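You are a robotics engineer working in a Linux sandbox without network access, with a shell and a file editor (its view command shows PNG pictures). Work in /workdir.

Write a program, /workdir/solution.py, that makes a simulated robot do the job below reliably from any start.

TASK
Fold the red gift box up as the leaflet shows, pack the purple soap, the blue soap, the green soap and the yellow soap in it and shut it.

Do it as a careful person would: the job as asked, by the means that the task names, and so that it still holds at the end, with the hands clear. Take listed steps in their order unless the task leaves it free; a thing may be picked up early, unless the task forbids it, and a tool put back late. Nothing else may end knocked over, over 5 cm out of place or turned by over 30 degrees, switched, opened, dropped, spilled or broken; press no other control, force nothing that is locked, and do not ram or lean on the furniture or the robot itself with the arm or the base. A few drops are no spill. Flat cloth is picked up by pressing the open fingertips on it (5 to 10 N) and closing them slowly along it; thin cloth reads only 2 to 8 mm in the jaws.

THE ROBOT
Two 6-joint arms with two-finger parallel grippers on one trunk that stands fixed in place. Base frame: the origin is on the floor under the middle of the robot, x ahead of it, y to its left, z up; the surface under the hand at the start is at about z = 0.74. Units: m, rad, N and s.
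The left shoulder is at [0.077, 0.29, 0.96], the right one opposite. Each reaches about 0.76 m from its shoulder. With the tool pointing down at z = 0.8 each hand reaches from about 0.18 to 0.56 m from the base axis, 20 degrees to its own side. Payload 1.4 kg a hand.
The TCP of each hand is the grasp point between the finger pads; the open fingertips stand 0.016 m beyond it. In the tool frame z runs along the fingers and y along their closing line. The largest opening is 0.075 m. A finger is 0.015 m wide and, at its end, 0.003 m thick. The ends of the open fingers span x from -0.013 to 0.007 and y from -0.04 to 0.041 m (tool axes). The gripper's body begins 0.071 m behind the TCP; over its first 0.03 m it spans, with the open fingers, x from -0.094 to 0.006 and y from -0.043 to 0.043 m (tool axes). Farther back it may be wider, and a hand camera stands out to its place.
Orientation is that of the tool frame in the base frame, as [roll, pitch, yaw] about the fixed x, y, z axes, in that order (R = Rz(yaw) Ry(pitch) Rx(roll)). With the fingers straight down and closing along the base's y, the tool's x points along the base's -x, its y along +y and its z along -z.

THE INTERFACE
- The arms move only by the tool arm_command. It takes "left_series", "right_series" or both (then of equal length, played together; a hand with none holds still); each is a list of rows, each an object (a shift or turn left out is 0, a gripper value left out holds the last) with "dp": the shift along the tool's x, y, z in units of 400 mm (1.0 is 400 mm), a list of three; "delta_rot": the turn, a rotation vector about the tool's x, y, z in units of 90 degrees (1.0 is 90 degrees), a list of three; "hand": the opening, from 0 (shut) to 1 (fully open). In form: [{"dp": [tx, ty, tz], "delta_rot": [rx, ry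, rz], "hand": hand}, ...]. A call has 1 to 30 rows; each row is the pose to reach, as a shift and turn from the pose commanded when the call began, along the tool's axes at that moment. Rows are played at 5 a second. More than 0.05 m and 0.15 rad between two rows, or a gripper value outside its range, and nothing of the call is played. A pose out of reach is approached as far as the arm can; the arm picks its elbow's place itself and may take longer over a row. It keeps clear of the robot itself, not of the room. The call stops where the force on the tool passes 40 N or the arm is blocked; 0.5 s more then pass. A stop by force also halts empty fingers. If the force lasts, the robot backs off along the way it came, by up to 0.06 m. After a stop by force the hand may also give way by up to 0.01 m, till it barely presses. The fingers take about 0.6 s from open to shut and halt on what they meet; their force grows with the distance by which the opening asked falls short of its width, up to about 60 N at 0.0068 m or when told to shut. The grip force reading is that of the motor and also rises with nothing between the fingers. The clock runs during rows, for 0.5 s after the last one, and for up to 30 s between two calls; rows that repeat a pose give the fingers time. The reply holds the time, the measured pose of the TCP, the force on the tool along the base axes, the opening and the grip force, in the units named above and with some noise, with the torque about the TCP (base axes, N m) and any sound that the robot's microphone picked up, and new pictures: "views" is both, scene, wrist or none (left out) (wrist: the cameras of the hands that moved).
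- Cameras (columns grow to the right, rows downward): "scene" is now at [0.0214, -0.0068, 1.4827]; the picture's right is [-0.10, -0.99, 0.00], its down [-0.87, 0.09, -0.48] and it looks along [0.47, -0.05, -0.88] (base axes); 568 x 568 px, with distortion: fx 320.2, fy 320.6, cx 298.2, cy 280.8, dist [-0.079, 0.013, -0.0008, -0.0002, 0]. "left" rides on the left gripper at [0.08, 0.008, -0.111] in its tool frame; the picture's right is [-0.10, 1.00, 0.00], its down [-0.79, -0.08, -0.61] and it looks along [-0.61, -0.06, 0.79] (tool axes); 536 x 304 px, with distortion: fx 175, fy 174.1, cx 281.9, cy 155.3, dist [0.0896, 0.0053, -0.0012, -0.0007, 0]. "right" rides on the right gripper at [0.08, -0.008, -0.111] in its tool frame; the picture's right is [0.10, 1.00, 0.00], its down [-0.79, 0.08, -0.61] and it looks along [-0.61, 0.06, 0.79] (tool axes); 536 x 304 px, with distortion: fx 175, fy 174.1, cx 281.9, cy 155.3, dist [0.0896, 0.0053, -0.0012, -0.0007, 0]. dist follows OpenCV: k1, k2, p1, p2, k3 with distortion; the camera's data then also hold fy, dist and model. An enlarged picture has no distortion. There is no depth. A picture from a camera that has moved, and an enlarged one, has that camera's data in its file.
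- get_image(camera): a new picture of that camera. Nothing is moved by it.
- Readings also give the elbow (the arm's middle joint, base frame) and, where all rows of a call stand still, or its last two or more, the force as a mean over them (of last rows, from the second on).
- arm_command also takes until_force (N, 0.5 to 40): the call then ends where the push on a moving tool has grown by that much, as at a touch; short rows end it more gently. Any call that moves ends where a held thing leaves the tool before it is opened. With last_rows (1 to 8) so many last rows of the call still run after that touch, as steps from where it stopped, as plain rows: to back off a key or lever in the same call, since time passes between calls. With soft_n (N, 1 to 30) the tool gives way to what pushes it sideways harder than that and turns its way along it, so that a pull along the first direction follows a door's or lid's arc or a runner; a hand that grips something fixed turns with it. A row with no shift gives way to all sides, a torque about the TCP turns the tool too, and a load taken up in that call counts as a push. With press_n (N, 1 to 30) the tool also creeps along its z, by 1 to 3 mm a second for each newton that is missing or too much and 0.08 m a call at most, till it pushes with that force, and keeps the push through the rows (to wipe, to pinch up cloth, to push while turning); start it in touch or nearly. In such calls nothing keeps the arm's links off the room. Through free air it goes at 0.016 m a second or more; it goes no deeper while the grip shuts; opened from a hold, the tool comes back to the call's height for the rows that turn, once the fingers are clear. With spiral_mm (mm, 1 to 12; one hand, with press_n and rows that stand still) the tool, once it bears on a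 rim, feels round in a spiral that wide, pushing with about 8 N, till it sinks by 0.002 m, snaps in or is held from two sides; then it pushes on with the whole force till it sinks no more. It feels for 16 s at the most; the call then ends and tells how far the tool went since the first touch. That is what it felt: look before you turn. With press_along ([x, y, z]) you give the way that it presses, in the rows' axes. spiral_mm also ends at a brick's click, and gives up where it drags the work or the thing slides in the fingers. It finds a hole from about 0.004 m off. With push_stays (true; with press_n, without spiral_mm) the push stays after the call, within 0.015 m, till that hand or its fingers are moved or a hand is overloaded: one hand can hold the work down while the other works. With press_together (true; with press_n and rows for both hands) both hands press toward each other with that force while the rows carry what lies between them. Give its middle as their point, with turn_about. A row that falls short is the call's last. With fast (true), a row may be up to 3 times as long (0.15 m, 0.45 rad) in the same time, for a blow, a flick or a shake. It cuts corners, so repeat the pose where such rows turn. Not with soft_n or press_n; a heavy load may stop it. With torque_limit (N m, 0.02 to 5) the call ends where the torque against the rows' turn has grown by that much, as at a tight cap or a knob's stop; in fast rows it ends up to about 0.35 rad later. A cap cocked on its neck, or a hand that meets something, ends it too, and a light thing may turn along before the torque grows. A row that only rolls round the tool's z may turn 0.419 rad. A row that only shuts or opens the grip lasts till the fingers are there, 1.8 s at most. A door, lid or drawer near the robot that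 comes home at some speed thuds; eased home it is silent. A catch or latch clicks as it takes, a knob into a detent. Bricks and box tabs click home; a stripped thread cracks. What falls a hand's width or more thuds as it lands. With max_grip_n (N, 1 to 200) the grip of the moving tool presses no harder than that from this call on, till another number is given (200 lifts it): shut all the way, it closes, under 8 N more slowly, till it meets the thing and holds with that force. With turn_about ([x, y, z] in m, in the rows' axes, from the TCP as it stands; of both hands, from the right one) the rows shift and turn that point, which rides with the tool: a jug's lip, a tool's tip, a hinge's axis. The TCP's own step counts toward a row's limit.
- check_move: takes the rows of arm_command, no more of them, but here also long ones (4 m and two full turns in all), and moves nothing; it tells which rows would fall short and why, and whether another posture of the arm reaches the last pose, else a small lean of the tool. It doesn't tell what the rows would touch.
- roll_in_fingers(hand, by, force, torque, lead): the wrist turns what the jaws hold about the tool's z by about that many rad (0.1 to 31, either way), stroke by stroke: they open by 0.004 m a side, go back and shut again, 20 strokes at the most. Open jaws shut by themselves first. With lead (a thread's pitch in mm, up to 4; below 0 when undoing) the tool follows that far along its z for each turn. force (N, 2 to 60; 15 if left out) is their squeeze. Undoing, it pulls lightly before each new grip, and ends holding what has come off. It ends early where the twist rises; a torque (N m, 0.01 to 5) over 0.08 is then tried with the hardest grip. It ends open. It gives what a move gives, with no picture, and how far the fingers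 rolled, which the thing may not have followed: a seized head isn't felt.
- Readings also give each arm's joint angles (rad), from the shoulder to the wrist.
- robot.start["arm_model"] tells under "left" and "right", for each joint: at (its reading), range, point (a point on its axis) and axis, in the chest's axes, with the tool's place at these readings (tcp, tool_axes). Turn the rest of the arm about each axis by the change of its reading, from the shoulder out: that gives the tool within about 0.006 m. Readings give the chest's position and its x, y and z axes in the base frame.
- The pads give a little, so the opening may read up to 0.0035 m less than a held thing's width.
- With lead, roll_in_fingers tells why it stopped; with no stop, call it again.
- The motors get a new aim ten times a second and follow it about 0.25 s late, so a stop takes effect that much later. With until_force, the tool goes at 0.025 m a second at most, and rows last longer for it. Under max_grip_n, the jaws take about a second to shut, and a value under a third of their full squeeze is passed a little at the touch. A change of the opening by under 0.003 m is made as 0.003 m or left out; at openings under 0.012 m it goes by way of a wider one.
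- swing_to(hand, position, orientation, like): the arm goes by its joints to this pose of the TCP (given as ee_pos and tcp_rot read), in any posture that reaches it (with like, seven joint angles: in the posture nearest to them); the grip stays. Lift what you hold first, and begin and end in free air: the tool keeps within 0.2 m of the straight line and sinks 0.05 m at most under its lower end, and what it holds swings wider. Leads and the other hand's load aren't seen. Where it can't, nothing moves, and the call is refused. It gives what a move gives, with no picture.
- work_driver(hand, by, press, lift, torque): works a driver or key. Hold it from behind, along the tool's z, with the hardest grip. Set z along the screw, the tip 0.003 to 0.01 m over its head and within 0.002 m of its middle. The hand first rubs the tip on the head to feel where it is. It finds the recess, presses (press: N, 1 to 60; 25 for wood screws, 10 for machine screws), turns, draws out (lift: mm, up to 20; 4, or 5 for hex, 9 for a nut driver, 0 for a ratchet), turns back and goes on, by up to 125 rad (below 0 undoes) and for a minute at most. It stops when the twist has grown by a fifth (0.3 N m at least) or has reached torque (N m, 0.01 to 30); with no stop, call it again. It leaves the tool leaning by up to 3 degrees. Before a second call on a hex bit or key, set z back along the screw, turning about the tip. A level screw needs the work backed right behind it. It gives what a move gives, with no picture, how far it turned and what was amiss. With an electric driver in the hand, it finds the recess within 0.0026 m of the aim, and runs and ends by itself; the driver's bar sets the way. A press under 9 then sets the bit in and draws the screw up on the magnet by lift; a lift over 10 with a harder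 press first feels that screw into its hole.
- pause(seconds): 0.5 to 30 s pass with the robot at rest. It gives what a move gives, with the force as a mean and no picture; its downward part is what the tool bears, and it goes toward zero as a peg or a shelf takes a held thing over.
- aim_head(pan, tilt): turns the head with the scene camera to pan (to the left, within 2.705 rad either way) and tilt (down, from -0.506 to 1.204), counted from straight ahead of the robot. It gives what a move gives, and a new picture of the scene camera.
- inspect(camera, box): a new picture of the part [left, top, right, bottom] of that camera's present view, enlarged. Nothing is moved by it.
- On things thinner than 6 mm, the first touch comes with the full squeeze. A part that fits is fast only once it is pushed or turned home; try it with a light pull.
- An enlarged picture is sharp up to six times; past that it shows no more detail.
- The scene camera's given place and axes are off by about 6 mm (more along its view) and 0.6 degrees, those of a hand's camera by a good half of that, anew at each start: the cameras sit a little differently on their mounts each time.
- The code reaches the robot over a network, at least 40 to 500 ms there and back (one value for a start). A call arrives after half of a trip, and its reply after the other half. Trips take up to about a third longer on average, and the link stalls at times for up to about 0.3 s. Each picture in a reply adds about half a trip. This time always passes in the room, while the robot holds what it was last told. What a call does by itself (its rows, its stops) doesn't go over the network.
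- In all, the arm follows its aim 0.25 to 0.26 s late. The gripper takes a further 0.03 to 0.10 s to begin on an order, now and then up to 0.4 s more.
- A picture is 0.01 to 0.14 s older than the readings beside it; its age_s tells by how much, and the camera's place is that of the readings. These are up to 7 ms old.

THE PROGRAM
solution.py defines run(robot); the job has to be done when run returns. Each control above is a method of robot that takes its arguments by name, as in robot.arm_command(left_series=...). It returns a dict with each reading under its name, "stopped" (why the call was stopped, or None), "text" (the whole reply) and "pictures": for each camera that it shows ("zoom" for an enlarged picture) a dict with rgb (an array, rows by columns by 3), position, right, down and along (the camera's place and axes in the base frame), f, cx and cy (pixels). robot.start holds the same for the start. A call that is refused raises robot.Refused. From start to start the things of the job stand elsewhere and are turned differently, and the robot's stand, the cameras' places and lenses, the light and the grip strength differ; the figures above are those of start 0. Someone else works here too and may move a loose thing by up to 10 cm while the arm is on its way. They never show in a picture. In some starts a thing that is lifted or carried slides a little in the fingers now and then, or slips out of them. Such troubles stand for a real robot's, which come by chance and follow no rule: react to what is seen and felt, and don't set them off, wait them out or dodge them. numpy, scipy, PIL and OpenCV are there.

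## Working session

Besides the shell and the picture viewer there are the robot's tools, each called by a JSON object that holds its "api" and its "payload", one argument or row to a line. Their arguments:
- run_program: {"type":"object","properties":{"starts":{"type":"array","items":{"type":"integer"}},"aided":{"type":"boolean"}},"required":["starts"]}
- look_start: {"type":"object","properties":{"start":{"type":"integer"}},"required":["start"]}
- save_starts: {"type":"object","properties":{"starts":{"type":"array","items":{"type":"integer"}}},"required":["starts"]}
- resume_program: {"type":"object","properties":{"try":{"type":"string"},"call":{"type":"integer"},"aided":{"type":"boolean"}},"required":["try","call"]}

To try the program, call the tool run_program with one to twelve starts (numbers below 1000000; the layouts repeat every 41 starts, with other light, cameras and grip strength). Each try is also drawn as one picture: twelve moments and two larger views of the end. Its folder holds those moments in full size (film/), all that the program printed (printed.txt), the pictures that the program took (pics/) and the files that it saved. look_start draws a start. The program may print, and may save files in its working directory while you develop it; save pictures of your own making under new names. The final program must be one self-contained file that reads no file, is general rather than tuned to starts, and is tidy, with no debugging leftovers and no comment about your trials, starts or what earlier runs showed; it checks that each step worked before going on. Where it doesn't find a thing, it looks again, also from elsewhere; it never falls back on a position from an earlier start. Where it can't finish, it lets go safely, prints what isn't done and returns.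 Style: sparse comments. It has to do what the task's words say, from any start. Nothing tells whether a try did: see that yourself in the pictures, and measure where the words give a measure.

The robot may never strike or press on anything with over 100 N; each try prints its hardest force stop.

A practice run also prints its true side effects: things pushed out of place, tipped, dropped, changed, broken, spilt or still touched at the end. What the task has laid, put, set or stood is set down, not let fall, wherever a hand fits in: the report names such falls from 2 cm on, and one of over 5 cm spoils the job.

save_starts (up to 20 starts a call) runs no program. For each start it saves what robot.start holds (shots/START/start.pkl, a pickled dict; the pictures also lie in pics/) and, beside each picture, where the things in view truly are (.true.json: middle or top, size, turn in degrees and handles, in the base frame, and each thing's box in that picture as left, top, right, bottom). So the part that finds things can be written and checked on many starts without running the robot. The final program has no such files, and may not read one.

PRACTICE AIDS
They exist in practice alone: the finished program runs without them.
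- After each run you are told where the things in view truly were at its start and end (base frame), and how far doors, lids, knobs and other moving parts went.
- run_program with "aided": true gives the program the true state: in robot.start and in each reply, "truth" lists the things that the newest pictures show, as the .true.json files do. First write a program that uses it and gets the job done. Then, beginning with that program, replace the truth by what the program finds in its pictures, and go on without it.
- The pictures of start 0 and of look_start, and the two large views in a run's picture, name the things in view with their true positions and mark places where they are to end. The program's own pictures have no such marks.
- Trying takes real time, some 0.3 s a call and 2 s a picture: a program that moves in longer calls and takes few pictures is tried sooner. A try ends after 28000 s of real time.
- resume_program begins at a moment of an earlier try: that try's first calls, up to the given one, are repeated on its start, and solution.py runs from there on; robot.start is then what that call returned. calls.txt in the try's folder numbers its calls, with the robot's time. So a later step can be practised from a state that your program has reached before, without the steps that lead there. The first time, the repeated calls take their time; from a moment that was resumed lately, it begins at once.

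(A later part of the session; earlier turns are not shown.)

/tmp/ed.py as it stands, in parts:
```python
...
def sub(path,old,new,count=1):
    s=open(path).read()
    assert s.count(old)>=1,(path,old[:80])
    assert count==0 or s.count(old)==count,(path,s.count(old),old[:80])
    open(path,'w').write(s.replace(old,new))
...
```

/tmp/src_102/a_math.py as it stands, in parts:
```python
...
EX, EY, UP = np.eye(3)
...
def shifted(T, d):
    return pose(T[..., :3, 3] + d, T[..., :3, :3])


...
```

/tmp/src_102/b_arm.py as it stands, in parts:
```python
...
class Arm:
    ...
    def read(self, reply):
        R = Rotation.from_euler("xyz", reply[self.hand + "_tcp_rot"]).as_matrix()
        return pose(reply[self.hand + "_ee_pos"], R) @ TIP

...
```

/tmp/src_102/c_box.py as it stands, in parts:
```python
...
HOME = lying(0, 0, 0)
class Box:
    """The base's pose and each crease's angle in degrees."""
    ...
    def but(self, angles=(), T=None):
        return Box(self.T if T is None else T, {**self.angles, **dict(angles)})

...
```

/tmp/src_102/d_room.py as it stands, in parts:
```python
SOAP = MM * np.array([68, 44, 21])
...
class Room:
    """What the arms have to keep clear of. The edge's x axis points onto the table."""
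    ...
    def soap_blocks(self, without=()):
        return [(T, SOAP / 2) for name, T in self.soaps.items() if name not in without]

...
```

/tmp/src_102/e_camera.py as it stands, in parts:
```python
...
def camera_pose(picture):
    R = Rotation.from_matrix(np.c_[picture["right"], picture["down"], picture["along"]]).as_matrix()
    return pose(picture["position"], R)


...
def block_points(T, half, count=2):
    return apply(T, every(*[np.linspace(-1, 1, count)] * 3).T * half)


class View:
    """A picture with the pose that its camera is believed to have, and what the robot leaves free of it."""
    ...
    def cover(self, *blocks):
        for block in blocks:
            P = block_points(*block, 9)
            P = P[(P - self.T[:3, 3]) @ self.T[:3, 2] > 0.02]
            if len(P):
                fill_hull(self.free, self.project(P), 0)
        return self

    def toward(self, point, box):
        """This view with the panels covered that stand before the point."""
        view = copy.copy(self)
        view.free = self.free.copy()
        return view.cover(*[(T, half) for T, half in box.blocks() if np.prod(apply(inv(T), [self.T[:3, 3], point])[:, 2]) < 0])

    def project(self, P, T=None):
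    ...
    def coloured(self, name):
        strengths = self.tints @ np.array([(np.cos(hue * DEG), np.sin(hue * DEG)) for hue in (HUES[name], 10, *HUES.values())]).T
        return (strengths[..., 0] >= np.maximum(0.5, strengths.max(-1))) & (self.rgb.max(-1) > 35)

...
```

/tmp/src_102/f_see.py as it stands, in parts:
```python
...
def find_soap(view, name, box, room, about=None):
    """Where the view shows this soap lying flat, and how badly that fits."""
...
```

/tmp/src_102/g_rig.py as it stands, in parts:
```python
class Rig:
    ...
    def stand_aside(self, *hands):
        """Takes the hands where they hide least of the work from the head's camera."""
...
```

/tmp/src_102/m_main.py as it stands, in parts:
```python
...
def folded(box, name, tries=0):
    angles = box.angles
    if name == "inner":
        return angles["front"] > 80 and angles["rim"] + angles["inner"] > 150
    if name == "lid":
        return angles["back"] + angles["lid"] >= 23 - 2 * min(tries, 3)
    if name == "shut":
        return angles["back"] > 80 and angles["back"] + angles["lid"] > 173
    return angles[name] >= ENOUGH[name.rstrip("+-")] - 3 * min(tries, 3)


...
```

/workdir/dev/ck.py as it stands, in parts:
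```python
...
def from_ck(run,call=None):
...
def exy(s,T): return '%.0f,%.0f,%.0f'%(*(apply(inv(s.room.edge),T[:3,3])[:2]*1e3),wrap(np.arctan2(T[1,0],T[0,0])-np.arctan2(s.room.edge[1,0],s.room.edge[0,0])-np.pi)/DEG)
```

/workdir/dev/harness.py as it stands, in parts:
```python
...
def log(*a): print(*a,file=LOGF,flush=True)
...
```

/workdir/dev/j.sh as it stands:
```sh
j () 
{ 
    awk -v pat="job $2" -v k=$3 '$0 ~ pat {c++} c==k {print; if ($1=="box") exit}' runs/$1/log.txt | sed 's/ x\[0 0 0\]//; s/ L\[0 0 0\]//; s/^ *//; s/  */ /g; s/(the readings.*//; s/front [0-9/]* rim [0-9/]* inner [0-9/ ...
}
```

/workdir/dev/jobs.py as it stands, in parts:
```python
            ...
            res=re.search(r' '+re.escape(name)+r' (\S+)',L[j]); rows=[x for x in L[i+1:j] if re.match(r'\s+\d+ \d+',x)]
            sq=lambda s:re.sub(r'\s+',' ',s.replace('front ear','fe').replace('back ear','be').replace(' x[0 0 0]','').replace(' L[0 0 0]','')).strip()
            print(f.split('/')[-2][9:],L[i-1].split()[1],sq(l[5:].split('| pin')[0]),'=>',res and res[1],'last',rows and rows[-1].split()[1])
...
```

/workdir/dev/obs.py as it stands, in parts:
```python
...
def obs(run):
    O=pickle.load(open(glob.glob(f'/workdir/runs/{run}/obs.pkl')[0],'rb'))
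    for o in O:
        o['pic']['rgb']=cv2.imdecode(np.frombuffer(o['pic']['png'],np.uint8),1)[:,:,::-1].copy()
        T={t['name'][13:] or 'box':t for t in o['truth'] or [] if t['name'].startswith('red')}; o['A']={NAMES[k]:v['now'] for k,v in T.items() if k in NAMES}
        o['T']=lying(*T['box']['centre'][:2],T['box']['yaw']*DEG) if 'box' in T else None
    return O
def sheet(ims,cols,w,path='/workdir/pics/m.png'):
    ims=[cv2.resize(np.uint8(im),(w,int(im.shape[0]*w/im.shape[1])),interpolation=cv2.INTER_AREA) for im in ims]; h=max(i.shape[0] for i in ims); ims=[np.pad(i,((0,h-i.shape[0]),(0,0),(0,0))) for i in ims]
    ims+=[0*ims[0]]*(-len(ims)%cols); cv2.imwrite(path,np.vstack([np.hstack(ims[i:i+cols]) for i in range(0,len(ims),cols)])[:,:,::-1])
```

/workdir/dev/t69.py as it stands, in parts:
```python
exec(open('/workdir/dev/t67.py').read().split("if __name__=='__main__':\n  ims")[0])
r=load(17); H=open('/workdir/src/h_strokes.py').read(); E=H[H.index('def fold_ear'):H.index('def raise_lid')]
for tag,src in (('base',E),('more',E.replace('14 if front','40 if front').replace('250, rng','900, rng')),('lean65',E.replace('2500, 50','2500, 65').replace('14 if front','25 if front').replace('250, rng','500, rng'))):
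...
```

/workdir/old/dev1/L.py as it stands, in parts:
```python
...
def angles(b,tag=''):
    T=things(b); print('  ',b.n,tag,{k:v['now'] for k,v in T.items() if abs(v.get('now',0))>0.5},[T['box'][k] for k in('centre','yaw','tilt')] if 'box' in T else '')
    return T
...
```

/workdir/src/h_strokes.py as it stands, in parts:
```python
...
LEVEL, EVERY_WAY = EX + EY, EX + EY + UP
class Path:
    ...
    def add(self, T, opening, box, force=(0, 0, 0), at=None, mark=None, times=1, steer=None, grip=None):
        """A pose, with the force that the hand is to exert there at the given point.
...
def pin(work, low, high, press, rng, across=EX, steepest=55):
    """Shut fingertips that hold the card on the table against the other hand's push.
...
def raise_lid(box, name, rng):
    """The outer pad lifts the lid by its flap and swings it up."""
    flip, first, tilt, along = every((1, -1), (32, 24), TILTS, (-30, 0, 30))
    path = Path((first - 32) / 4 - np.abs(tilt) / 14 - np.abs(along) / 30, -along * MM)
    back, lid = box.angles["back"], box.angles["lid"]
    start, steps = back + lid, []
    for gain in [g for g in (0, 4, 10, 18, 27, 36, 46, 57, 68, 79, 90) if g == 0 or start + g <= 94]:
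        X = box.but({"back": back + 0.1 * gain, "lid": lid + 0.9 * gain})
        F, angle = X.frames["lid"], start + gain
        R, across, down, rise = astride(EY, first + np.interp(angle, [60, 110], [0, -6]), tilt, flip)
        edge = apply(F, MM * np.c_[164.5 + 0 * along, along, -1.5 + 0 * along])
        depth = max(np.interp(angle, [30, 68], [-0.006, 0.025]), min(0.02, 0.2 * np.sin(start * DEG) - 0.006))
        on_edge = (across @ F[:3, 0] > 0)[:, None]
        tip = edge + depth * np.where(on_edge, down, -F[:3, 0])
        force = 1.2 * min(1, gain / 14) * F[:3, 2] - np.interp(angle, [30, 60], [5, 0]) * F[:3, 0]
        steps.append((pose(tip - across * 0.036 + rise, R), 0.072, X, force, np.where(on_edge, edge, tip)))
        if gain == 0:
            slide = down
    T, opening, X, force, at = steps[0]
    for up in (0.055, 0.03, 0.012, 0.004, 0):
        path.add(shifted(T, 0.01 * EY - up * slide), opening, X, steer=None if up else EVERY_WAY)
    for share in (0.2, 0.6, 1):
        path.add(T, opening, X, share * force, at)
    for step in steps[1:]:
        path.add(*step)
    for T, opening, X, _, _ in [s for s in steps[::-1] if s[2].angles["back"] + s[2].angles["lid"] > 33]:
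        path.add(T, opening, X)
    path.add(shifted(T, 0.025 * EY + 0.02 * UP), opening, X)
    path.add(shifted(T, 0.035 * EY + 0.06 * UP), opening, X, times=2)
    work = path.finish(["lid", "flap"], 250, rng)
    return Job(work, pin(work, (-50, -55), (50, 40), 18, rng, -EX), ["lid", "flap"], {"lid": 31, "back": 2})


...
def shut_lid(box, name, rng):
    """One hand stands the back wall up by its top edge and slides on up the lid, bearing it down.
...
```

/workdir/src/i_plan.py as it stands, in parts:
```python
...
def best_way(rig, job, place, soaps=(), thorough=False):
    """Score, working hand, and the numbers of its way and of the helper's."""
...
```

```bash
cd /workdir && . dev/j.sh; grep -n "job lid\|job back\|job shut" runs/102_start188/log.txt | cut -c1-200; j 102_start188 'lid' 1 170; j 102_start188 'back' 1 170 | tail -30; tail -20 runs/102_start188/log.txt | cut -c1-220
```

```text
301:  job back ear- right z [ 0.16 -0.35 -0.92] x [ 0.1  0.9 -0.3] p [-81. 125.] | pin [ 62. -43.] [-0.12 -0.05 -0.99] from -38
315:  job back ear+ right z [ 0.06 -0.55 -0.84] x [-0.8  0.5 -0.4] p [ 85. 114.] | pin [-6.  0.] [ 0.05 -0.09 -0.99] from -35
422:  job lid right z [ 0.   -0.53 -0.85] x [1. 0. 0.] p [  0. 269.] | pin [22.  6.] [-0.06  0.08 -0.99] from 0,58
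429:  job back right z [ 0.   -0.83 -0.56] x [1. 0. 0.] p [-20. 151.] | pin [44. 17.] [-0.14  0.24 -0.96] from 18,5
job lid right z [ 0. -0.53 -0.85] x [1. 0. 0.] p [ 0. 269.] | pin [22. 6.] [-0.06 0.08 -0.99] from 0,58
670 4 0,58 w72 g0 e[1 -1 0] F[0 3 6] t-1 | e[1 1 0] F[-1 0 9] t-4
671 7 0,58 w72 g2 e[-1 -2 2] L[0 -5 0] F[-2 4 -3] t-1 | e[1 2 0] F[2 1 25] t-4
672 26 32,58 w72 g0 e[0 2 -2] F[0 0 -2] t-1 | e[2 1 -3] F[-1 0 -1] t-3
box 675 99,398,11 moved [ 0. -0.] 0.1 err [ 0. -2.] -0.1 [0.02] back 18 lid 5/4 flap 59/58 side+ 89/89 fe+ 90/90 be+ 89/90 wing+ 91 side- 89 fe- 90 be- 94 wing- 90/91
job back ear- right z [ 0.16 -0.35 -0.92] x [ 0.1 0.9 -0.3] p [-81. 125.] | pin [ 62. -43.] [-0.12 -0.05 -0.99] from -38
506 4 -38 w0 g39 e[1 0 1] F[2 2 1] t1 | e[0 0 1] F[2 0 10] t0
507 7 -7 w0 g39 e[7 4 0] L[2 0 0] F[-3 -2 -2] t-0 | e[0 1 1] F[-2 -1 19] t0
508 13 84 w0 g38 e[-4 -7 2] L[0 -2 0] F[0 4 2] t-0 | e[0 2 1] F[1 1 17] t1
509 15 115 w0 g39 e[-3 -1 1] L[-1 -2 0] x[0 2 4] F[1 3 1] t-0 | e[0 1 1] F[-2 2 17] t1
510 17 145 w0 g38 e[-2 0 1] L[-2 -1 0] x[1 2 4] F[2 4 1] t-0 | e[1 0 1] F[-1 3 15] t1
512 19 deepest 176 true 172 d [ 0. -1.] w0 g38 e[4 9 2] L[-3 0 0] x[1 2 3] F[4 5 6] t-0 | e[1 1 2] F[3 1 13] t1
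514 19 deepest 176 true 172 d [-2. -3.] w0 g38 e[2 5 2] L[-3 0 0] x[1 -1 0] F[2 0 4] t-0 | e[0 2 1] F[-1 0 16] t1
515 27 84 w0 g39 e[0 0 -1] F[0 -1 -1] t-0 | e[3 3 2] F[0 0 -2] t1
box 518 98,170,1 moved [-2. -2.] 1.6 err [-1. -1.] 0.0 [0.03] side+ 89 fe+ 90 be+ -35/-34 side- 89/89 fe- 90/90 be- 94/94
plan [('shut', '196,439,44')]
plan [('shut', '196,439,44')]
## FAILED there is no way to fold the shut
Traceback (most recent call last):
  File "solution.py", line 2825, in run
    try: MAIN(s); brief('DONE')
         ~~~~^^^
  File "solution.py", line 2833, in <lambda>
    CHUNK=99; LOOK_AWAY=False; WATCH=1; ALSO=[]; MAIN=lambda s:do_the_job(s)
                                                               ~~~~~~~~~~^^^
  File "solution.py", line 2649, in do_the_job
    fold(rig, "shut", jobs, plan)
    ~~~~^^^^^^^^^^^^^^^^^^^^^^^^^
  File "solution.py", line 2624, in fold
    job = get_ready(rig, name, jobs, plan, len(tried))
  File "solution.py", line 2616, in get_ready
    raise Failed(f"there is no way to fold the {name}")
<run_path>.Failed: there is no way to fold the shut

CK 829 end t=2575 clock=1506
```

```bash
cd /workdir && for r in 099 100 102; do for f in runs/${r}_*/log.txt; do awk -v f=$f '/  job (lid|back|shut)/{j=$2; p=$0} /^  box/{if(j!=""){match($0,/ back -?[0-9]+\/-?[0-9]+/); a=substr($0,RSTART+6,RLENGTH-6); match($0,/ lid -?[0-9]+\/-?[0-9]+/); b=substr($0,RSTART+5,RLENGTH-5); s=s" "j":"a","b}; j=""} END{print substr(f,6,12) s}' $f; done; done
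```

```text
099_start127 back:, back:, lid:,25/24 back:,41/36 back:,44/36 back:,41/36 back:,42/36 back:,43/36 back:, back:,90/93
099_start129 back:0/3,0/2 back:0/3,0/2 back:, back:, back:, back:,0/2 back:, back:, lid:6/7, back:, back:20/20,
099_start133 back:, back:, lid:,31/31 back:, back:,
099_start134 back:, back:, lid:,32/32 back:,45/40
099_start136 back:, back:, lid:,10/13 lid:, back:,45/41 back:,46/41 back:,
099_start137
099_start138 back:, back:, lid:,31/32 back:21/22,43/41
099_start140 back:, back:,
099_start141 back:, back:, lid:,33/34 back:, back:,41/39 back:44/46,77/47 back:,90/95
099_start142 back:, back:, lid:,31/32 back:,41/44 back:,94/95
100_start143 back:, back:, lid:,
100_start144 back:, back:, lid:,23/23 back:,42/41 back:,
100_start145
100_start146 back:, back:, lid:,32/33 back:22/20,38/40 back:89/89,100/94
100_start147 back:, back:, lid:,29/30 back:, back:,
100_start149 back:, back:,
100_start150 back:, back:, lid:,33/32 back:,39/40 back:,
100_start151
100_start153 back:, back:, lid:, back:, back:,
100_start154 back:, back:, back:, lid:,32/31 back:,43/41 back:,
100_start155 back:, back:, lid:,32/33 back:, back:88/88,
100_start156
102_start158 back:, back:, lid:, back:, back:87/88,96/93
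102_start159 back:, back:, lid:, lid:, lid:,25/25 back:,37/38 back:29/20, back:, back:, back:,54/53 back:,
102_start160 back:, back:, lid:,32/32 back:,37/36 back:,46/44 back:88/88,
102_start161 back:, back:, lid:,32/32 back:0/-2,34/36 back:25/21,41/46 back:,54/53 back:,57/54 back:, back:,55/53 back:89/89,104/93
102_start162 back:, back:, lid:,21/21 back:19/22,43/41 back:87/88,96/94
102_start163 back:, back:, lid:,33/33 back:, back:87/88,
102_start184 back:, back:, lid:,33/33 back:,42/40
102_start188 back:, back:, lid:,5/4 back:,6/4
102_start190 back:, back:, lid:, lid:, lid:,13/14 lid:,29/30 back:19/21,42/40 back:87/88,96/94
102_start192 back:, back:, lid:1/-0, back:20/21,43/41 back:,
102_start195 back:, back:, lid:,32/32 back:,
102_start197 back:, back:, lid:,36/36 back:,33/34 back:, back:,
```

```bash
cd /workdir && cat > dev/lidseq.py <<'EOF'
import re,sys,glob
for r in sys.argv[1:]:
  for f in sorted(glob.glob(f'/workdir/runs/{r}*/log.txt')):
    j='';s=''
    for l in open(f):
        m=re.match(r'  job (lid|back|shut) (left|right)',l)
        if m: j=m[1]+m[2][0].upper()
        if l.startswith('  box') and j:
            g=lambda n:(re.search(r' '+n+r' (-?\d+)(?:/(-?\d+))?',l))
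            v=lambda n:(lambda m:'0' if not m else m[2] or m[1])(g(n))
            s+=f' {j}:{v("back")},{v("lid")}'; j=''
    print(f.split('/')[3],s)
EOF
python dev/lidseq.py 099 100 102; sed -n 422,460p runs/102_start188/log.txt | sed 's/ x\[0 0 0\]//; s/ L\[0 0 0\]//; s/^ *//; s/  */ /g' | cut -c1-190
```

```text
099_start127  lidR:3,24 backR:16,36 backR:6,36 backR:8,36 backR:8,36 backR:6,36 backR:45,43 backR:89,93
099_start129  lidR:7,20 backR:10,26 backR:20,24
099_start133  lidR:0,31 backR:19,40 backR:87,91
099_start134  lidR:0,32 backR:4,40
099_start136  lidR:2,13 lidR:2,28 backR:20,41 backR:9,41 backR:88,94
099_start137 
099_start138  lidR:0,32 backR:22,41
099_start140 
099_start141  lidR:0,34 backR:15,43 backR:21,39 backR:46,47 backR:88,95
099_start142  lidR:0,32 backR:28,44 backR:87,95
100_start143  lidR:0,32
100_start144  lidR:0,23 backR:24,41 backR:87,103
100_start145 
100_start146  lidR:1,33 backR:20,40 backR:89,94
100_start147  lidR:0,30 backR:0,39 backR:22,44
100_start149 
100_start150  lidR:0,32 backR:20,40 backR:88,90
100_start151 
100_start153  lidR:0,31 backR:18,37 backR:88,90
100_start154  lidR:0,31 backR:21,41 backR:88,96
100_start155  lidR:0,33 backR:20,41 backR:88,97
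100_start156 
102_start158  lidR:1,21 backR:19,39 backR:88,93
102_start159  lidR:0,0 lidR:0,15 lidR:0,25 backR:0,38 backR:20,36 backR:46,54 backR:51,54 backR:51,53 backR:88,93
102_start160  lidR:0,32 backR:0,36 backR:23,44 backR:88,93
102_start161  lidR:0,32 backR:-2,36 backR:21,46 backR:48,53 backR:50,54 backR:52,55 backR:52,53 backR:89,93
102_start162  lidR:0,21 backR:22,41 backR:88,94
102_start163  lidR:0,33 backR:18,39 backR:88,91
102_start184  lidR:0,33 backR:17,40
102_start188  lidR:18,4 backR:19,4
102_start190  lidR:0,0 lidR:0,0 lidR:0,14 lidR:0,30 backR:21,40 backR:88,94
102_start192  lidR:-0,31 backR:21,41 backR:88,99
102_start195  lidR:0,32 backR:25,45
102_start197  lidR:0,36 backR:0,34 backR:24,48 backR:88,96
job lid right z [ 0. -0.53 -0.85] x [1. 0. 0.] p [ 0. 269.] | pin [22. 6.] [-0.06 0.08 -0.99] from 0,58
670 4 0,58 w72 g0 e[1 -1 0] F[0 3 6] t-1 | e[1 1 0] F[-1 0 9] t-4
671 7 0,58 w72 g2 e[-1 -2 2] L[0 -5 0] F[-2 4 -3] t-1 | e[1 2 0] F[2 1 25] t-4
672 26 32,58 w72 g0 e[0 2 -2] F[0 0 -2] t-1 | e[2 1 -3] F[-1 0 -1] t-3
box 675 99,398,11 moved [ 0. -0.] 0.1 err [ 0. -2.] -0.1 [0.02] front 89/89 rim 84/86 inner 92/94 back 18 lid 5/4 flap 59/58 side+ 89/89 fe+ 90/90 be+ 89/90 wing+ 91 side- 89 fe- 90 be- 94 w
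soap blue 152,539,-2 moved 0 err [-11. -12. 0.] -6 []
CK 676 before back t=2035 clock=1170
job back right z [ 0. -0.83 -0.56] x [1. 0. 0.] p [-20. 151.] | pin [44. 17.] [-0.14 0.24 -0.96] from 18,5
680 9 18,86 w0 g39 e[1 1 3] L[0 -2 -1] F[1 4 2] t1 | e[3 -1 -2] F[-1 -1 6] t-2
! 681 the right forearm leant on something, up to 5 N
681 12 18,56 w0 g38 e[-3 -1 6] F[1 2 5] t1 | e[3 -1 -2] F[-1 -1 6] t-2
! 682 the right forearm leant on something, up to 8 N
682 12 18,56 w0 g39 e[-5 -3 5] F[-1 2 4] t-4 | e[3 -1 -2] F[0 -2 6] t-2
! 683 the right forearm leant on something, up to 10 N
683 12 18,56 w0 g39 e[-2 -1 1] F[-3 3 4] t-8 | e[4 -3 -2] F[-1 -4 8] t-2
! 684 the right forearm leant on something, up to 13 N
684 14 table 18,56 w0 g38 e[-3 0 6] L[0 0 -4] F[-5 12 13] t-9 | e[5 -3 -2] F[0 -3 9] t-2
! 685 the right forearm leant on something, up to 15 N
685 17 18,56 w0 g39 e[-7 -9 15] L[0 -2 1] F[-2 6 1] t-9 | e[7 -8 -3] F[3 -2 25] t-2
! 686 the right forearm leant on something, up to 9 N
687 25 deepest 66,42 true 56,5 d [ 6. -10.] w0 g39 e[6 2 -6] L[0 -4 1] F[-1 3 -3] t-9 | e[7 -8 -3] F[0 -4 23] t-1
! 689 the right forearm leant on something, up to 5 N
box 693 99,416,24 moved [ -8. -16.] 12.5 err [ 2. -2.] -0.6 [0.1] front 90/89 rim 86/86 inner 94/94 back 19 lid 6/4 flap 59/59 side+ 89/89 fe+ 90/90 be+ 88 wing+ 91/91 side- 89 fe- 90 be- 93
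soap blue 151,543,-7 moved 3 err [-10. -11. 0.] -9 []
CK 694 carry t=2084 clock=1204
offset [0. 0.] 0
carry purple left 282,413,14 -> 52,424,24 leans 49 40 tip 9
box 704 99,416,24 moved [ 0. -0.] 0.0 err [ 1. -2.] -0.6 [0.04] front 90 rim 84 inner 93 back 19 lid 5/4 flap 60/59 side+ 89 fe+ 89/90 be+ 88 wing+ 92/91 side- 89 fe- 90 be- 93 wing- 89/91
soap blue 151,541,-6 moved 1 err [-11. -11. 0.] -9 []
## PKL(2)
off [-1. 2. -5.] -1
CK 705 carry t=2115 clock=1227
offset [ 4. -13.] 10
CK 708 carry t=2123 clock=1237
offset [ 1. -4.] 4
carry green left 246,495,20 -> 125,456,24 leans 42 33 tip 9
box 718 99,416,24 moved [ 0. -0.] -0.0 err [ 1. -1.] -0.6 [0.05] front 90/89 rim 85/86 inner 93/94 back 19 lid 5/4 flap 60/59 side+ 89/89 fe+ 89/90 be+ 88/89 wing+ 91/91 side- 89 fe- 90 be- 
## PKL(2)
off [-0. 2. -5.] -2
```

```bash
cd /workdir && cat > /tmp/e2.py <<'EOF'
exec(open('/workdir/dev/ed.py').read())
sub('src/h_strokes.py','''    """The outer pad lifts the lid by its flap and swings it up."""
''','''    """The outer pad lifts the lid by its flap and swings it up.
    If the back wall has given way instead, the other hand first presses that flat."""
    sprung = box.angles["back"] > 8
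    box, spots = (box.but({"back": 0}), ((-30, 102), (30, 118))) if sprung else (box, ((-50, -55), (50, 40)))
''')
sub('src/h_strokes.py','''    for up in (0.055, 0.03, 0.012, 0.004, 0):
        path.add(shifted(T, 0.01 * EY - up * slide), opening, X, steer=None if up else EVERY_WAY)
''','''    if sprung:
        path.add(shifted(T, 0.02 * EY - 0.055 * slide + 0.1 * UP), opening, X, times=6)
    for up in (0.055, 0.03, 0.012, 0.004, 0):
        path.add(shifted(T, 0.01 * EY - up * slide), opening, X, steer=None if up else EVERY_WAY)
''')
sub('src/h_strokes.py','''pin(work, (-50, -55), (50, 40), 18, rng, -EX)''','''pin(work, *spots, 18, rng, -EX)''')
sub('src/m_main.py','''        return angles["back"] + angles["lid"] >= 23 - 2 * min(tries, 3)''','''        return angles["back"] + angles["lid"] >= 23 - 2 * min(tries, 3) and angles["lid"] >= 14''')
EOF
python /tmp/e2.py; cat > dev/t81.py <<'EOF'
exec(open('/workdir/dev/ck.py').read())
s=from_ck('102_start188',676); s.stand_aside(); B=s.box
for back,lid in ((18,5),(10,10),(22,3)):
    job=raise_lid(B.but({'back':back,'lid':lid},HOME),'lid',np.random.default_rng(0))
    b=best_way(s,job,B.place,s.room.soap_blocks(),True); print('lid',back,lid,len(job.work.liking),len(job.helper.liking),b)
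    if b[1]: print(job.helper.poses[b[3],8,:3,3]*1e3,job.helper.poses[b[3],8,:3,2], job.helper.loads[b[3],:,2].round(), job.helper.marks, job.work.steered.keys())
s=from_ck('102_start188',829); B=s.box
for back,lid in ((19,5),(19,14),(19,20),(19,30),(19,40),(28,14)):
    job=shut_lid(B.but({'back':back,'lid':lid},HOME),'shut',np.random.default_rng(0))
    print('shut',back,lid,len(job.work.liking),len(job.helper.liking),best_way(s,job,B.place,(),True), exy(s,B.T))
EOF
export OMP_NUM_THREADS=1 OPENBLAS_NUM_THREADS=1; python dev/t81.py
```

```text
lid 18 5 92 55 (np.float64(13.072549696633917), 'right', np.int64(85), np.int64(27))
[ 11.768 102.343 744.894] [-0.158  0.603 -0.782] [  0.   0.   0.  -5.  -6.  -6.  -6.  -6.  -6.  -6.  -6. -10. -14. -18. -18. -18. -18. -18. -18. -18. -18. -18. -18. -18. -18. -18. -18. -18.  -8.   0.   0.] {14: 'press'} dict_keys([11])
lid 10 10 92 44 (np.float64(13.072549696633917), 'right', np.int64(85), np.int64(23))
[ 11.768 102.343 744.894] [-0.158  0.603 -0.782] [  0.   0.   0.  -5.  -6.  -6.  -6.  -6.  -6.  -6.  -6. -10. -14. -18. -18. -18. -18. -18. -18. -18. -18. -18. -18. -18. -18. -18. -18. -18. -18.  -8.   0.   0.] {14: 'press'} dict_keys([11])
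lid 22 3 92 34 (np.float64(13.072549696633917), 'right', np.int64(85), np.int64(21))
[ 11.768 102.343 744.894] [-0.158  0.603 -0.782] [  0.   0.   0.  -5.  -6.  -6.  -6.  -6.  -6.  -6.  -6. -10. -14. -18. -18. -18. -18. -18. -18. -18. -18. -18. -18. -18. -18. -18. -18. -18. -18. -18.  -8.   0.   0.] {14: 'press'} dict_keys([11])
shut 19 5 0 350 (-9, None, 0, 0) 196,439,44
shut 19 14 0 350 (-9, None, 0, 0) 196,439,44
shut 19 20 33 350 (-9, None, 0, 0) 196,439,44
shut 19 30 84 350 (-9, None, 0, 0) 196,439,44
shut 19 40 250 350 (-9, None, 0, 0) 196,439,44
shut 28 14 54 350 (-9, None, 0, 0) 196,439,44
```

```bash
cd /workdir && cat > /tmp/e3.py <<'EOF'
exec(open('/workdir/dev/ed.py').read())
sub('src/h_strokes.py','((-30, 102), (30, 118))','((-30, 109), (30, 122))')
sub('src/m_main.py','''    if name == "shut":
        return angles["back"] > 80''','''    if name == "back" and angles["back"] + angles["lid"] < 42:
        return False
    if name == "shut":
        return angles["back"] > 80''')
EOF
python /tmp/e3.py; export OMP_NUM_THREADS=1 OPENBLAS_NUM_THREADS=1; python dev/t81.py | head -6 | cut -c1-150; cat dev/x_run.py dev/x_one.py; grep -n "see_soaps\|def _soaps\|obs" dev/harness.py | cut -c1-250; tail -32 runs/102_start195/log.txt | head -14 | cut -c1-200
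```

```text
lid 18 5 92 45 (np.float64(12.875889177146382), 'right', np.int64(85), np.int64(22))
[ -1.962 116.884 747.648] [-0.415  0.533 -0.737] [  0.   0.   0.  -5.  -6.  -6.  -6.  -6.  -6.  -6.  -6. -10. -14. -18. -18. -18. -18. -18. -18. -18. 
lid 10 10 92 34 (np.float64(10.86810692480875), 'right', np.int64(85), np.int64(16))
[ -9.276 110.47  745.593] [-0.429  0.54  -0.724] [  0.   0.   0.  -5.  -6.  -6.  -6.  -6.  -6.  -6.  -6. -10. -14. -18. -18. -18. -18. -18. -18. -18. 
lid 22 3 92 20 (np.float64(9.65034099219153), 'right', np.int64(85), np.int64(19))
[-11.079 109.694 746.12 ] [-0.589  0.494 -0.64 ] [  0.   0.   0.  -5.  -6.  -6.  -6.  -6.  -6.  -6.  -6. -10. -14. -18. -18. -18. -18. -18. -18. -18. 
WATCH=1; LOOK_AWAY=True
@hook('perform')
def _(old,s,job,h,a,b):
    roll='side+' in job.after and 'rim' in job.after; lid=job.after.get('back',0)>60
    G.update(ALSO=['front ear+','front ear-'] if roll else ['front','wing+','wing-','back ear+','back ear-'] if lid else []); old(s,job,h,a,b)
LOOK_AWAY=True
def one(s,n,seed=0):
    job=MAKERS[n](s.box.but(T=HOME),n,np.random.default_rng(seed)); sc,*way=best_way(s,job,s.box.place,s.room.soap_blocks(s.inside()),True); log('score',sc)
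    if not way[0]:
        move_box(s,better_place(s,[job],None,0)); return one(s,n,seed)
    earlier={n:s.box.angles[n] for n in job.after}; perform(s,job,*way); see_box(s,earlier)
52:for _a in(('see_box','box'),('see_soaps','soaps'),('box_still_there','still'),('soap_offset','hover'),('calibrate','cal')): tagged(*_a)
72:@hook('see_soaps')
99:    open(f'ck{s.n}.pkl','wb').write(state(s)); log('CK',s.n,tag,'t=%.0f clock=%.0f'%(time.time()-T_START,s.reply['clock'])); pickle.dump(OBS,open('obs.pkl','wb'))
155:def _(old,s,jobs,free=False):
156:    s.plan=old(s,{n:j for n,j in jobs.items() if not(free and folded(s.box,n))},free); BRIEF.append('plan')
  box 636 125,484,24 moved [-9. -7.] 1.6 err [ 0. -2.] -0.6 [0.02]  front 90/90 rim 85/83 inner 93/96 back 24 lid 44 flap 65 side+ 92/91 fe+ 90 be+ 91/90 wing+ 100/100 side- 90 fe- 90 be- 94 wing- 91
CK 636 tow_box t=2069 clock=1242
   tow_box 125,484,24 -> 145,484,11
  box 641 146,486,13 moved [-1. -2.] 1.8 err [ 0. -2.] -0.7 [0.05]  front 89 rim 85 inner 93 back 24 lid 43 flap 67 side+ 92 fe+ 90 be+ 91 wing+ 99 side- 89 fe- 90 be- 94 wing- 89
CK 641 tow_box t=2095 clock=1259
   tow_box 146,486,13 -> 145,486,34
  box 646 147,488,33 moved [-3. -1.] -0.7 err [ 1. -2.] -0.7 [0.03]  front 90/89 rim 85/83 inner 93/96 back 24 lid 43 flap 64 side+ 92/92 fe+ 90 be+ 90 wing+ 100 side- 90 fe- 90 be- 94 wing- 90
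CK 646 tow_box t=2118 clock=1275
   tow_box 147,488,33 -> 170,488,22
  box 651 171,490,24 moved [-1. -1.] 1.5 err [-0. -3.] -0.7 [0.02]  front 90 rim 85 inner 93 back 24 lid 43 flap 64 side+ 93 fe+ 90 be+ 91 wing+ 100 side- 90 fe- 90 be- 94 wing- 90
CK 651 tow_box t=2145 clock=1293
   tow_box 171,490,24 -> 170,490,45
  box 656 173,491,44 moved [-3.  1.] -1.1 err [ 0. -2.] -0.8 [0.05]  front 90/89 rim 85/83 inner 93/96 back 24 lid 43 flap 63 side+ 92/92 fe+ 90 be+ 91 wing+ 102 side- 90 fe- 90 be- 94 wing- 90
CK 656 tow_box t=2167 clock=1308
```

```bash
cd /workdir && sed -n 40,110p dev/harness.py | cut -c1-330; cat > dev/t82.py <<'EOF'
exec(open('/workdir/dev/obs.py').read())
O=obs('102_start195'); print([(o.get('n'),o.get('tag')) for o in O if o.get('n',0)>520]); print(O[-1].keys())
EOF
python dev/t82.py
```

```text
@hook('view_of')
def _(old,s,camera,picture=None):
    if picture is not None and camera!='scene': return old(s,camera,picture)
    picture=picture or picture_of(s,camera)
    keep(s,TAG[0],picture,camera=camera,names=TAG[1]); return old(s,camera,picture)
def picture_of(s,camera): return s.call('get_image',camera=camera)['pictures'][camera]
def tagged(name,tag):
    @hook(name)
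    def _(old,s,*a):
        was=TAG[:]; TAG[:]=tag,a[0] if a else ()
        try: return old(s,*a)
        finally: TAG[:]=was
for _a in(('see_box','box'),('see_soaps','soaps'),('box_still_there','still'),('soap_offset','hover'),('calibrate','cal')): tagged(*_a)
Rig.world=np.eye(4)
@hook('survey')
def _(old,s):
    old(s); r=s.room; f=inv(r.edge)@r.leaflet[0][0]
    if s.truth: s.world=s.box.T@inv(true_box(s,s.box)[0].T)
    log('survey edge %.0f %.1f deep %.0f ends %.0f %.0f leaflet %.0f %.0f'%(r.edge[:3,3]@r.edge[:3,0]*1e3,np.arctan2(r.edge[1,0],r.edge[0,0])/DEG,r.deep*1e3,r.ends[0]*1e3,r.ends[1]*1e3,f[0,3]*1e3-100,f[1,3]*1e3),'skew',(gap(np.eye(4),s.skew)*1e3).round(),'world',(gap(inv(s.world)@s.box.T,s.box.T)*1e3).round())
@hook('see_box')
def _(old,s,names=()):
    was=s.box; mf=[]; keepf=G['find_box']
    def fb(*a): r=keepf(*a); mf.append(round(float(r[1]),2)); return r
    G['find_box']=fb
    try: old(s,names)
    finally: G['find_box']=keepf
    B=s.box; d=gap(was.T,B.T); X,seen,tilt=true_box(s,B) if s.truth else (B,set(),0); e=gap(s.world@X.T,B.T)
    log('  box',s.n,edge_xy(s,B.T),'moved',(B.T[:3,:3].T@d[:3]*1e3).round()[:2],'%.1f'%(d[5]/DEG),'err',(e[:2]*1e3).round(),'%.1f'%(e[5]/DEG),mf,'tilt %s'%tilt if tilt else '',' '.join('%s %.0f%s'%(short(n),B.angles[n],'/%.0f'%X.angles[n] if n in seen else '') for n in CREASES if max(abs(B.angles[n]),abs(X.angles[n]))>1))
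    names=list(names)
    if names: BRIEF[-1]+='='+fmt(B,names[:3] if 'side' not in names[0] else names[:1])
    bad=[short(n)+'%.0f/%.0f'%(B.angles[n],X.angles[n]) for n in seen if abs(B.angles[n]-X.angles[n])>9]
    if bad: brief('VIS[%s]'%' '.join(bad))
@hook('see_soaps')
def _(old,s):
    was=dict(s.room.soaps); old(s); S=true_soaps(s) if s.truth else []
    for n,T in s.room.soaps.items():
        m=np.linalg.norm(gap(was[n],T)[:2]) if n in was else 1; U=min(S+[T@pose([1,0,0])],key=lambda U:np.linalg.norm((s.world@U)[:2,3]-T[:2,3])); e=gap(s.world@U,T)
        if m>0.006 or 0.006<np.linalg.norm(e[:3])<0.9: log('  soap',n,edge_xy(s,T),'moved %.0f'%(m*1e3),'err',(e[:3]*1e3).round(),'%.0f'%(wrap(e[5],np.pi)/DEG),[t['tilt'] for t in s.truth or [] if t['name']=='soap' and t['tilt']])
@hook('box_still_there')
def _(old,s):
    r=old(s)
    if not r: brief('boxmoved')
    return r
@hook('soap_offset')
def _(old,s,n,h):
    r=old(s,n,h); T=s.room.soaps[n]
    if r is None: brief('soapgone')
    else: d=gap(T,r@T); log('     offset',(T[:3,:3].T@d[:3]*1e3).round()[:2],'%.0f'%(d[5]/DEG))
    return r
CALS=[]
@hook('fit_camera')
def _(old,*a): r=old(*a); CALS.append(round(r[1]*1e3,1)); return r
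@hook('calibrate')
def _(old,s,h):
    CALS.clear(); old(s,h); a=s.arm[h]
    log('cal',h,len(a.views),(a.errors[:6]/DEG).round(1),(a.errors[6:9]*1e3).round(1),(a.errors[12:]*1e3).round(1),'res',*[round(1e3*np.linalg.norm((a.camera(r)@inv(a.mount)-v@inv(a.mount))[:3,3]),1) for r,v in a.views],'mf',*CALS)
    brief('cal%d'%len(a.views))
def state(s): return pickle.dumps({**{k:v for k,v in s.__dict__.items() if k not in('robot','reply','arm','room','box','truth','watch','job','plan','scene','last_look')},'scene':{k:s.scene.__dict__[k] for k in('T','f','centre','dist','size')},'arm':{h:s.arm[h].__dict__ for h in SIDE},'room':s.room.__dict__,'box':(s.box.T,s.box.a
def checkpoint(s,tag):
    open(f'ck{s.n}.pkl','wb').write(state(s)); log('CK',s.n,tag,'t=%.0f clock=%.0f'%(time.time()-T_START,s.reply['clock'])); pickle.dump(OBS,open('obs.pkl','wb'))
def restore(s):
    d=min((pickle.loads(base64.b64decode(x)) for x in STATE),key=lambda d:sum(np.abs(d['asked'][h]-s.asked[h]).sum() for h in SIDE))
    for h in SIDE: s.arm[h].__dict__.update(d['arm'][h])
    s.room.__dict__.update(d.pop('room')); s.box=Box(*d.pop('box')); d.pop('arm'); s.scene=View.__new__(View); s.scene.__dict__.update(d.pop('scene')); s.__dict__.update(d)
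def where_in(s,h):
    B=s.box.T; W=inv(B)@s.where(h); return (W[:3,3]*1000+[0,0,1.5])
RAW=[]
@hook('advance',Stroke)
def _(old,k,end):
    s=k.rig; job=s.job; W=k.work; R=s.box.T[:3,:3].T; i=lambda v:' '.join('%d'%round(x) for x in v)
    for e in [*range(k.done+CHUNK,end,CHUNK),end]:
[(524, 'box'), (525, 'soaps'), (528, 'still'), (540, 'box'), (541, 'soaps'), (543, 'hover'), (547, 'still'), (551, 'box'), (552, 'soaps'), (554, 'hover'), (556, 'box'), (557, 'soaps'), (559, 'hover'), (563, 'still'), (567, 'box'), (568, 'soaps'), (569, 'soaps'), (570, 'soaps'), (572, 'hover'), (576, 'still'), (580, 'box'), (581, 'soaps'), (582, 'soaps'), (583, 'soaps'), (585, 'hover'), (589, 'still'), (593, 'box'), (594, 'soaps'), (595, 'soaps'), (596, 'soaps'), (598, 'still'), (601, 'box'), (603, 'still'), (606, 'box'), (608, 'still'), (611, 'box'), (613, 'still'), (616, 'box'), (618, 'still'), (621, 'box'), (623, 'still'), (626, 'box'), (628, 'still'), (631, 'box'), (633, 'still'), (636, 'box'), (638, 'still'), (641, 'box'), (643, 'still'), (646, 'box'), (648, 'still'), (651, 'box'), (653, 'still'), (656, 'box'), (658, 'still'), (661, 'box')]
dict_keys(['tag', 'n', 'pic', 'truth', 'balls', 'skew', 'white', 'room', 'prior', 'reply', 'arm', 'camera', 'names', 'A', 'T'])
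```

```bash
cd /workdir && cat > dev/t82.py <<'EOF'
exec(open('/workdir/dev/obs.py').read())
O=obs('102_start195'); sheet([o['pic']['rgb'] for o in O if o['n'] in (568,570,581,583,594,596)],3,520)
for o in O:
    if o['n'] in (594,): print([(t['name'],np.round(t['centre'],3),t['yaw'],t.get('tilt')) for t in o['truth'] if 'soap' in t['name']], o['prior'][0][:3,3], o['room'].keys())
EOF
python dev/t82.py; sed -n '/CK 557/,/CK 596/p' runs/102_start195/log.txt | cut -c1-150
```

```text
CK 557 carry t=1802 clock=1040
     offset [0. 0.] 0
  carry blue left 107,602,-12 -> 131,397,13 leans 49 49 tip 0
  box 567 83,426,13 moved [0. 0.] 0.0 err [ 0. -2.] 0.1 [0.04]  front 90 rim 84 inner 93 back 27 lid 43 flap 68 side+ 90/89 fe+ 90 be+ 90 wing+ 99 sid
  soap purple 119,456,18 moved 5 err [-4. -6.  0.] 5 []
## PKL(1)
     off [-0. -1.  0.] 2
CK 570 carry t=1838 clock=1062
     offset [2. 5.] 1
  carry green left 208,554,-127 -> 38,442,-167 leans 43 42 tip 0
  box 580 83,425,13 moved [-0.  0.] -0.0 err [ 0. -2.] 0.0 [0.04]  front 90 rim 84 inner 93 back 27 lid 43 flap 68 side+ 90/89 fe+ 90 be+ 91 wing+ 99 
  soap green 52,447,11 moved 15 err [ 5. -1.  0.] -2 []
  soap purple 121,456,24 moved 2 err [-3. -7.  0.] 10 []
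## PKL(15)
     off [15.  2.  0.] -2
CK 583 carry t=1877 clock=1088
     offset [-3. -5.] 2
  carry yellow left 271,417,8 -> 53,379,9 leans 42 27 tip 22
  box 593 83,426,13 moved [-0. -0.] -0.0 err [ 0. -2.] 0.0 [0.04]  front 90/89 rim 84/88 inner 93/92 back 27 lid 43 flap 69/63 side+ 90/89 fe+ 90 be+ 
  soap purple 121,454,31 moved 2 err [-4. -9.  0.] 17 []
  soap yellow 41,387,-67 moved 14 err [ 5. 13.  0.] -75 []
## PKL(14)
     off [  5. -14. -14.] -76
CK 596 tow_box t=1913 clock=1113Traceback (most recent call last):
  File "/workdir/dev/t82.py", line 4, in <module>
    if o['n'] in (594,): print([(t['name'],np.round(t['centre'],3),t['yaw'],t.get('tilt')) for t in o['truth'] if 'soap' in t['name']], o['prior'][0][:3,3], o['room'].keys())
                                                                                                                                                             ^^^^^^^^^^^^^^
AttributeError: 'bytes' object has no attribute 'keys'
```

View /workdir/pics/m.png

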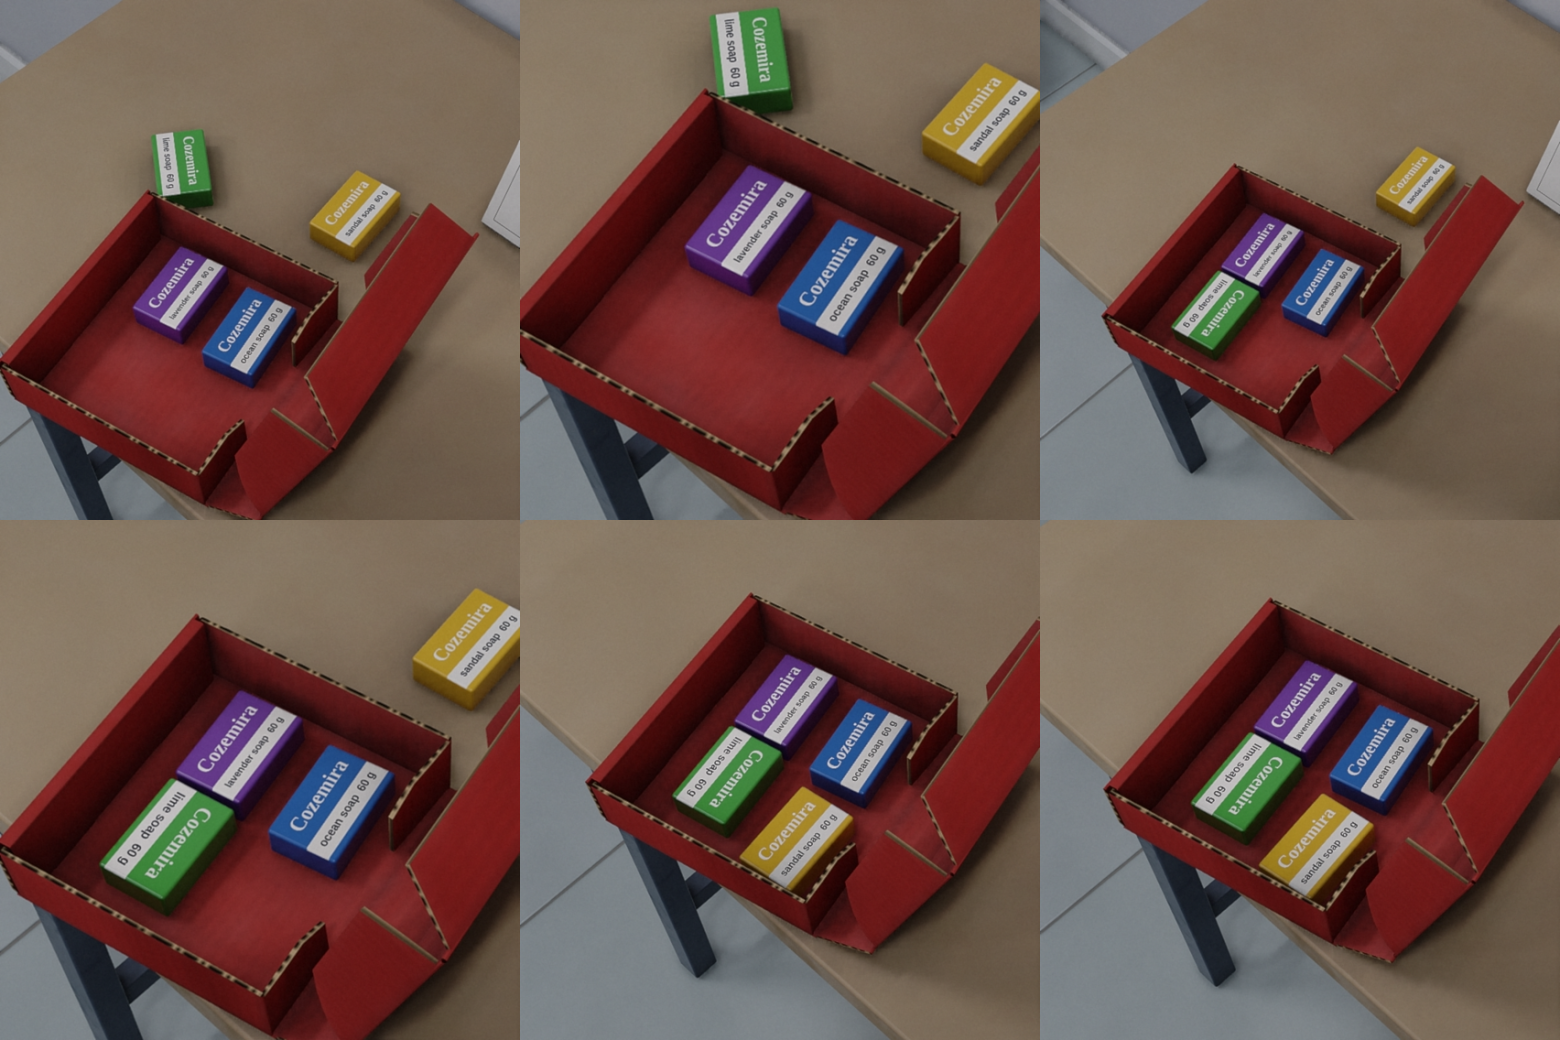

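```bash
cd /workdir && grep -n "def keep" -A4 dev/harness.py | cut -c1-500; cat > dev/t82.py <<'EOF'
exec(open('/workdir/dev/obs.py').read())
O=obs('102_start195'); ims=[]
for o in O:
    if o['n'] in (594,):
        room=Room(); room.__dict__.update(pickle.loads(o['room'])); box=Box(*o['prior'])
        view=View(o['pic'],camera_pose(o['pic'])@o['skew'],o['white'],o['balls']).cover(*room.leaflet)
        for name in ('yellow','purple','green'):
            T,mf=find_soap(view,name,box,room); print(name,mf)
            im=o['pic']['rgb'].copy(); fr=view.toward(T[:3,3],box).free
            im[view.coloured(name)]=(255,255,255); im[fr==0]//=3
            cv2.polylines(im,[np.int32(cv2.convexHull(np.float32(view.project(block_points(T,SOAP/2)))))],True,(0,255,255),1); ims.append(im)
sheet(ims,3,560)
EOF
python dev/t82.py
```

```text
36:def keep(s,tag,pic,**more):
37-    OBS.append(dict(tag=tag,n=s.n,pic={**{k:v for k,v in pic.items() if k!='rgb'},'png':cv2.imencode('.png',pic['rgb'][:,:,::-1])[1].tobytes()},truth=s.truth,balls=s.balls(),skew=s.skew,white=s.white,room=pickle.dumps(s.room.__dict__),
38-        prior=s.box and (s.box.T,s.box.angles),reply={k:v for k,v in s.reply.items() if k not in('pictures','truth')},arm={h:(s.arm[h].errors,s.arm[h].mount) for h in SIDE},**more))
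39-TAG=['survey',()]
40-@hook('view_of')Traceback (most recent call last):
  File "/workdir/dev/t82.py", line 6, in <module>
    view=View(o['pic'],camera_pose(o['pic'])@o['skew'],o['white'],o['balls']).cover(*room.leaflet)
         ~~~~^^^^^^^^^^^^^^^^^^^^^^^^^^^^^^^^^^^^^^^^^^^^^^^^^^^^^^^^^^^^^^^^
  File "/workdir/src/e_camera.py", line 38, in __init__
    self.rgb = np.float32((cv2.GaussianBlur(np.float32(picture["rgb"]), (0, 0), 0.6) + 3) / white)
                          ~~~~~~~~~~~~~~~~~~~~~~~~~~~~~~~~~~~~~~~~~~~~~~~~~~~~~~~~~~~~~~~~^~~~~~~
TypeError: unsupported operand type(s) for /: 'float' and 'dict'
```

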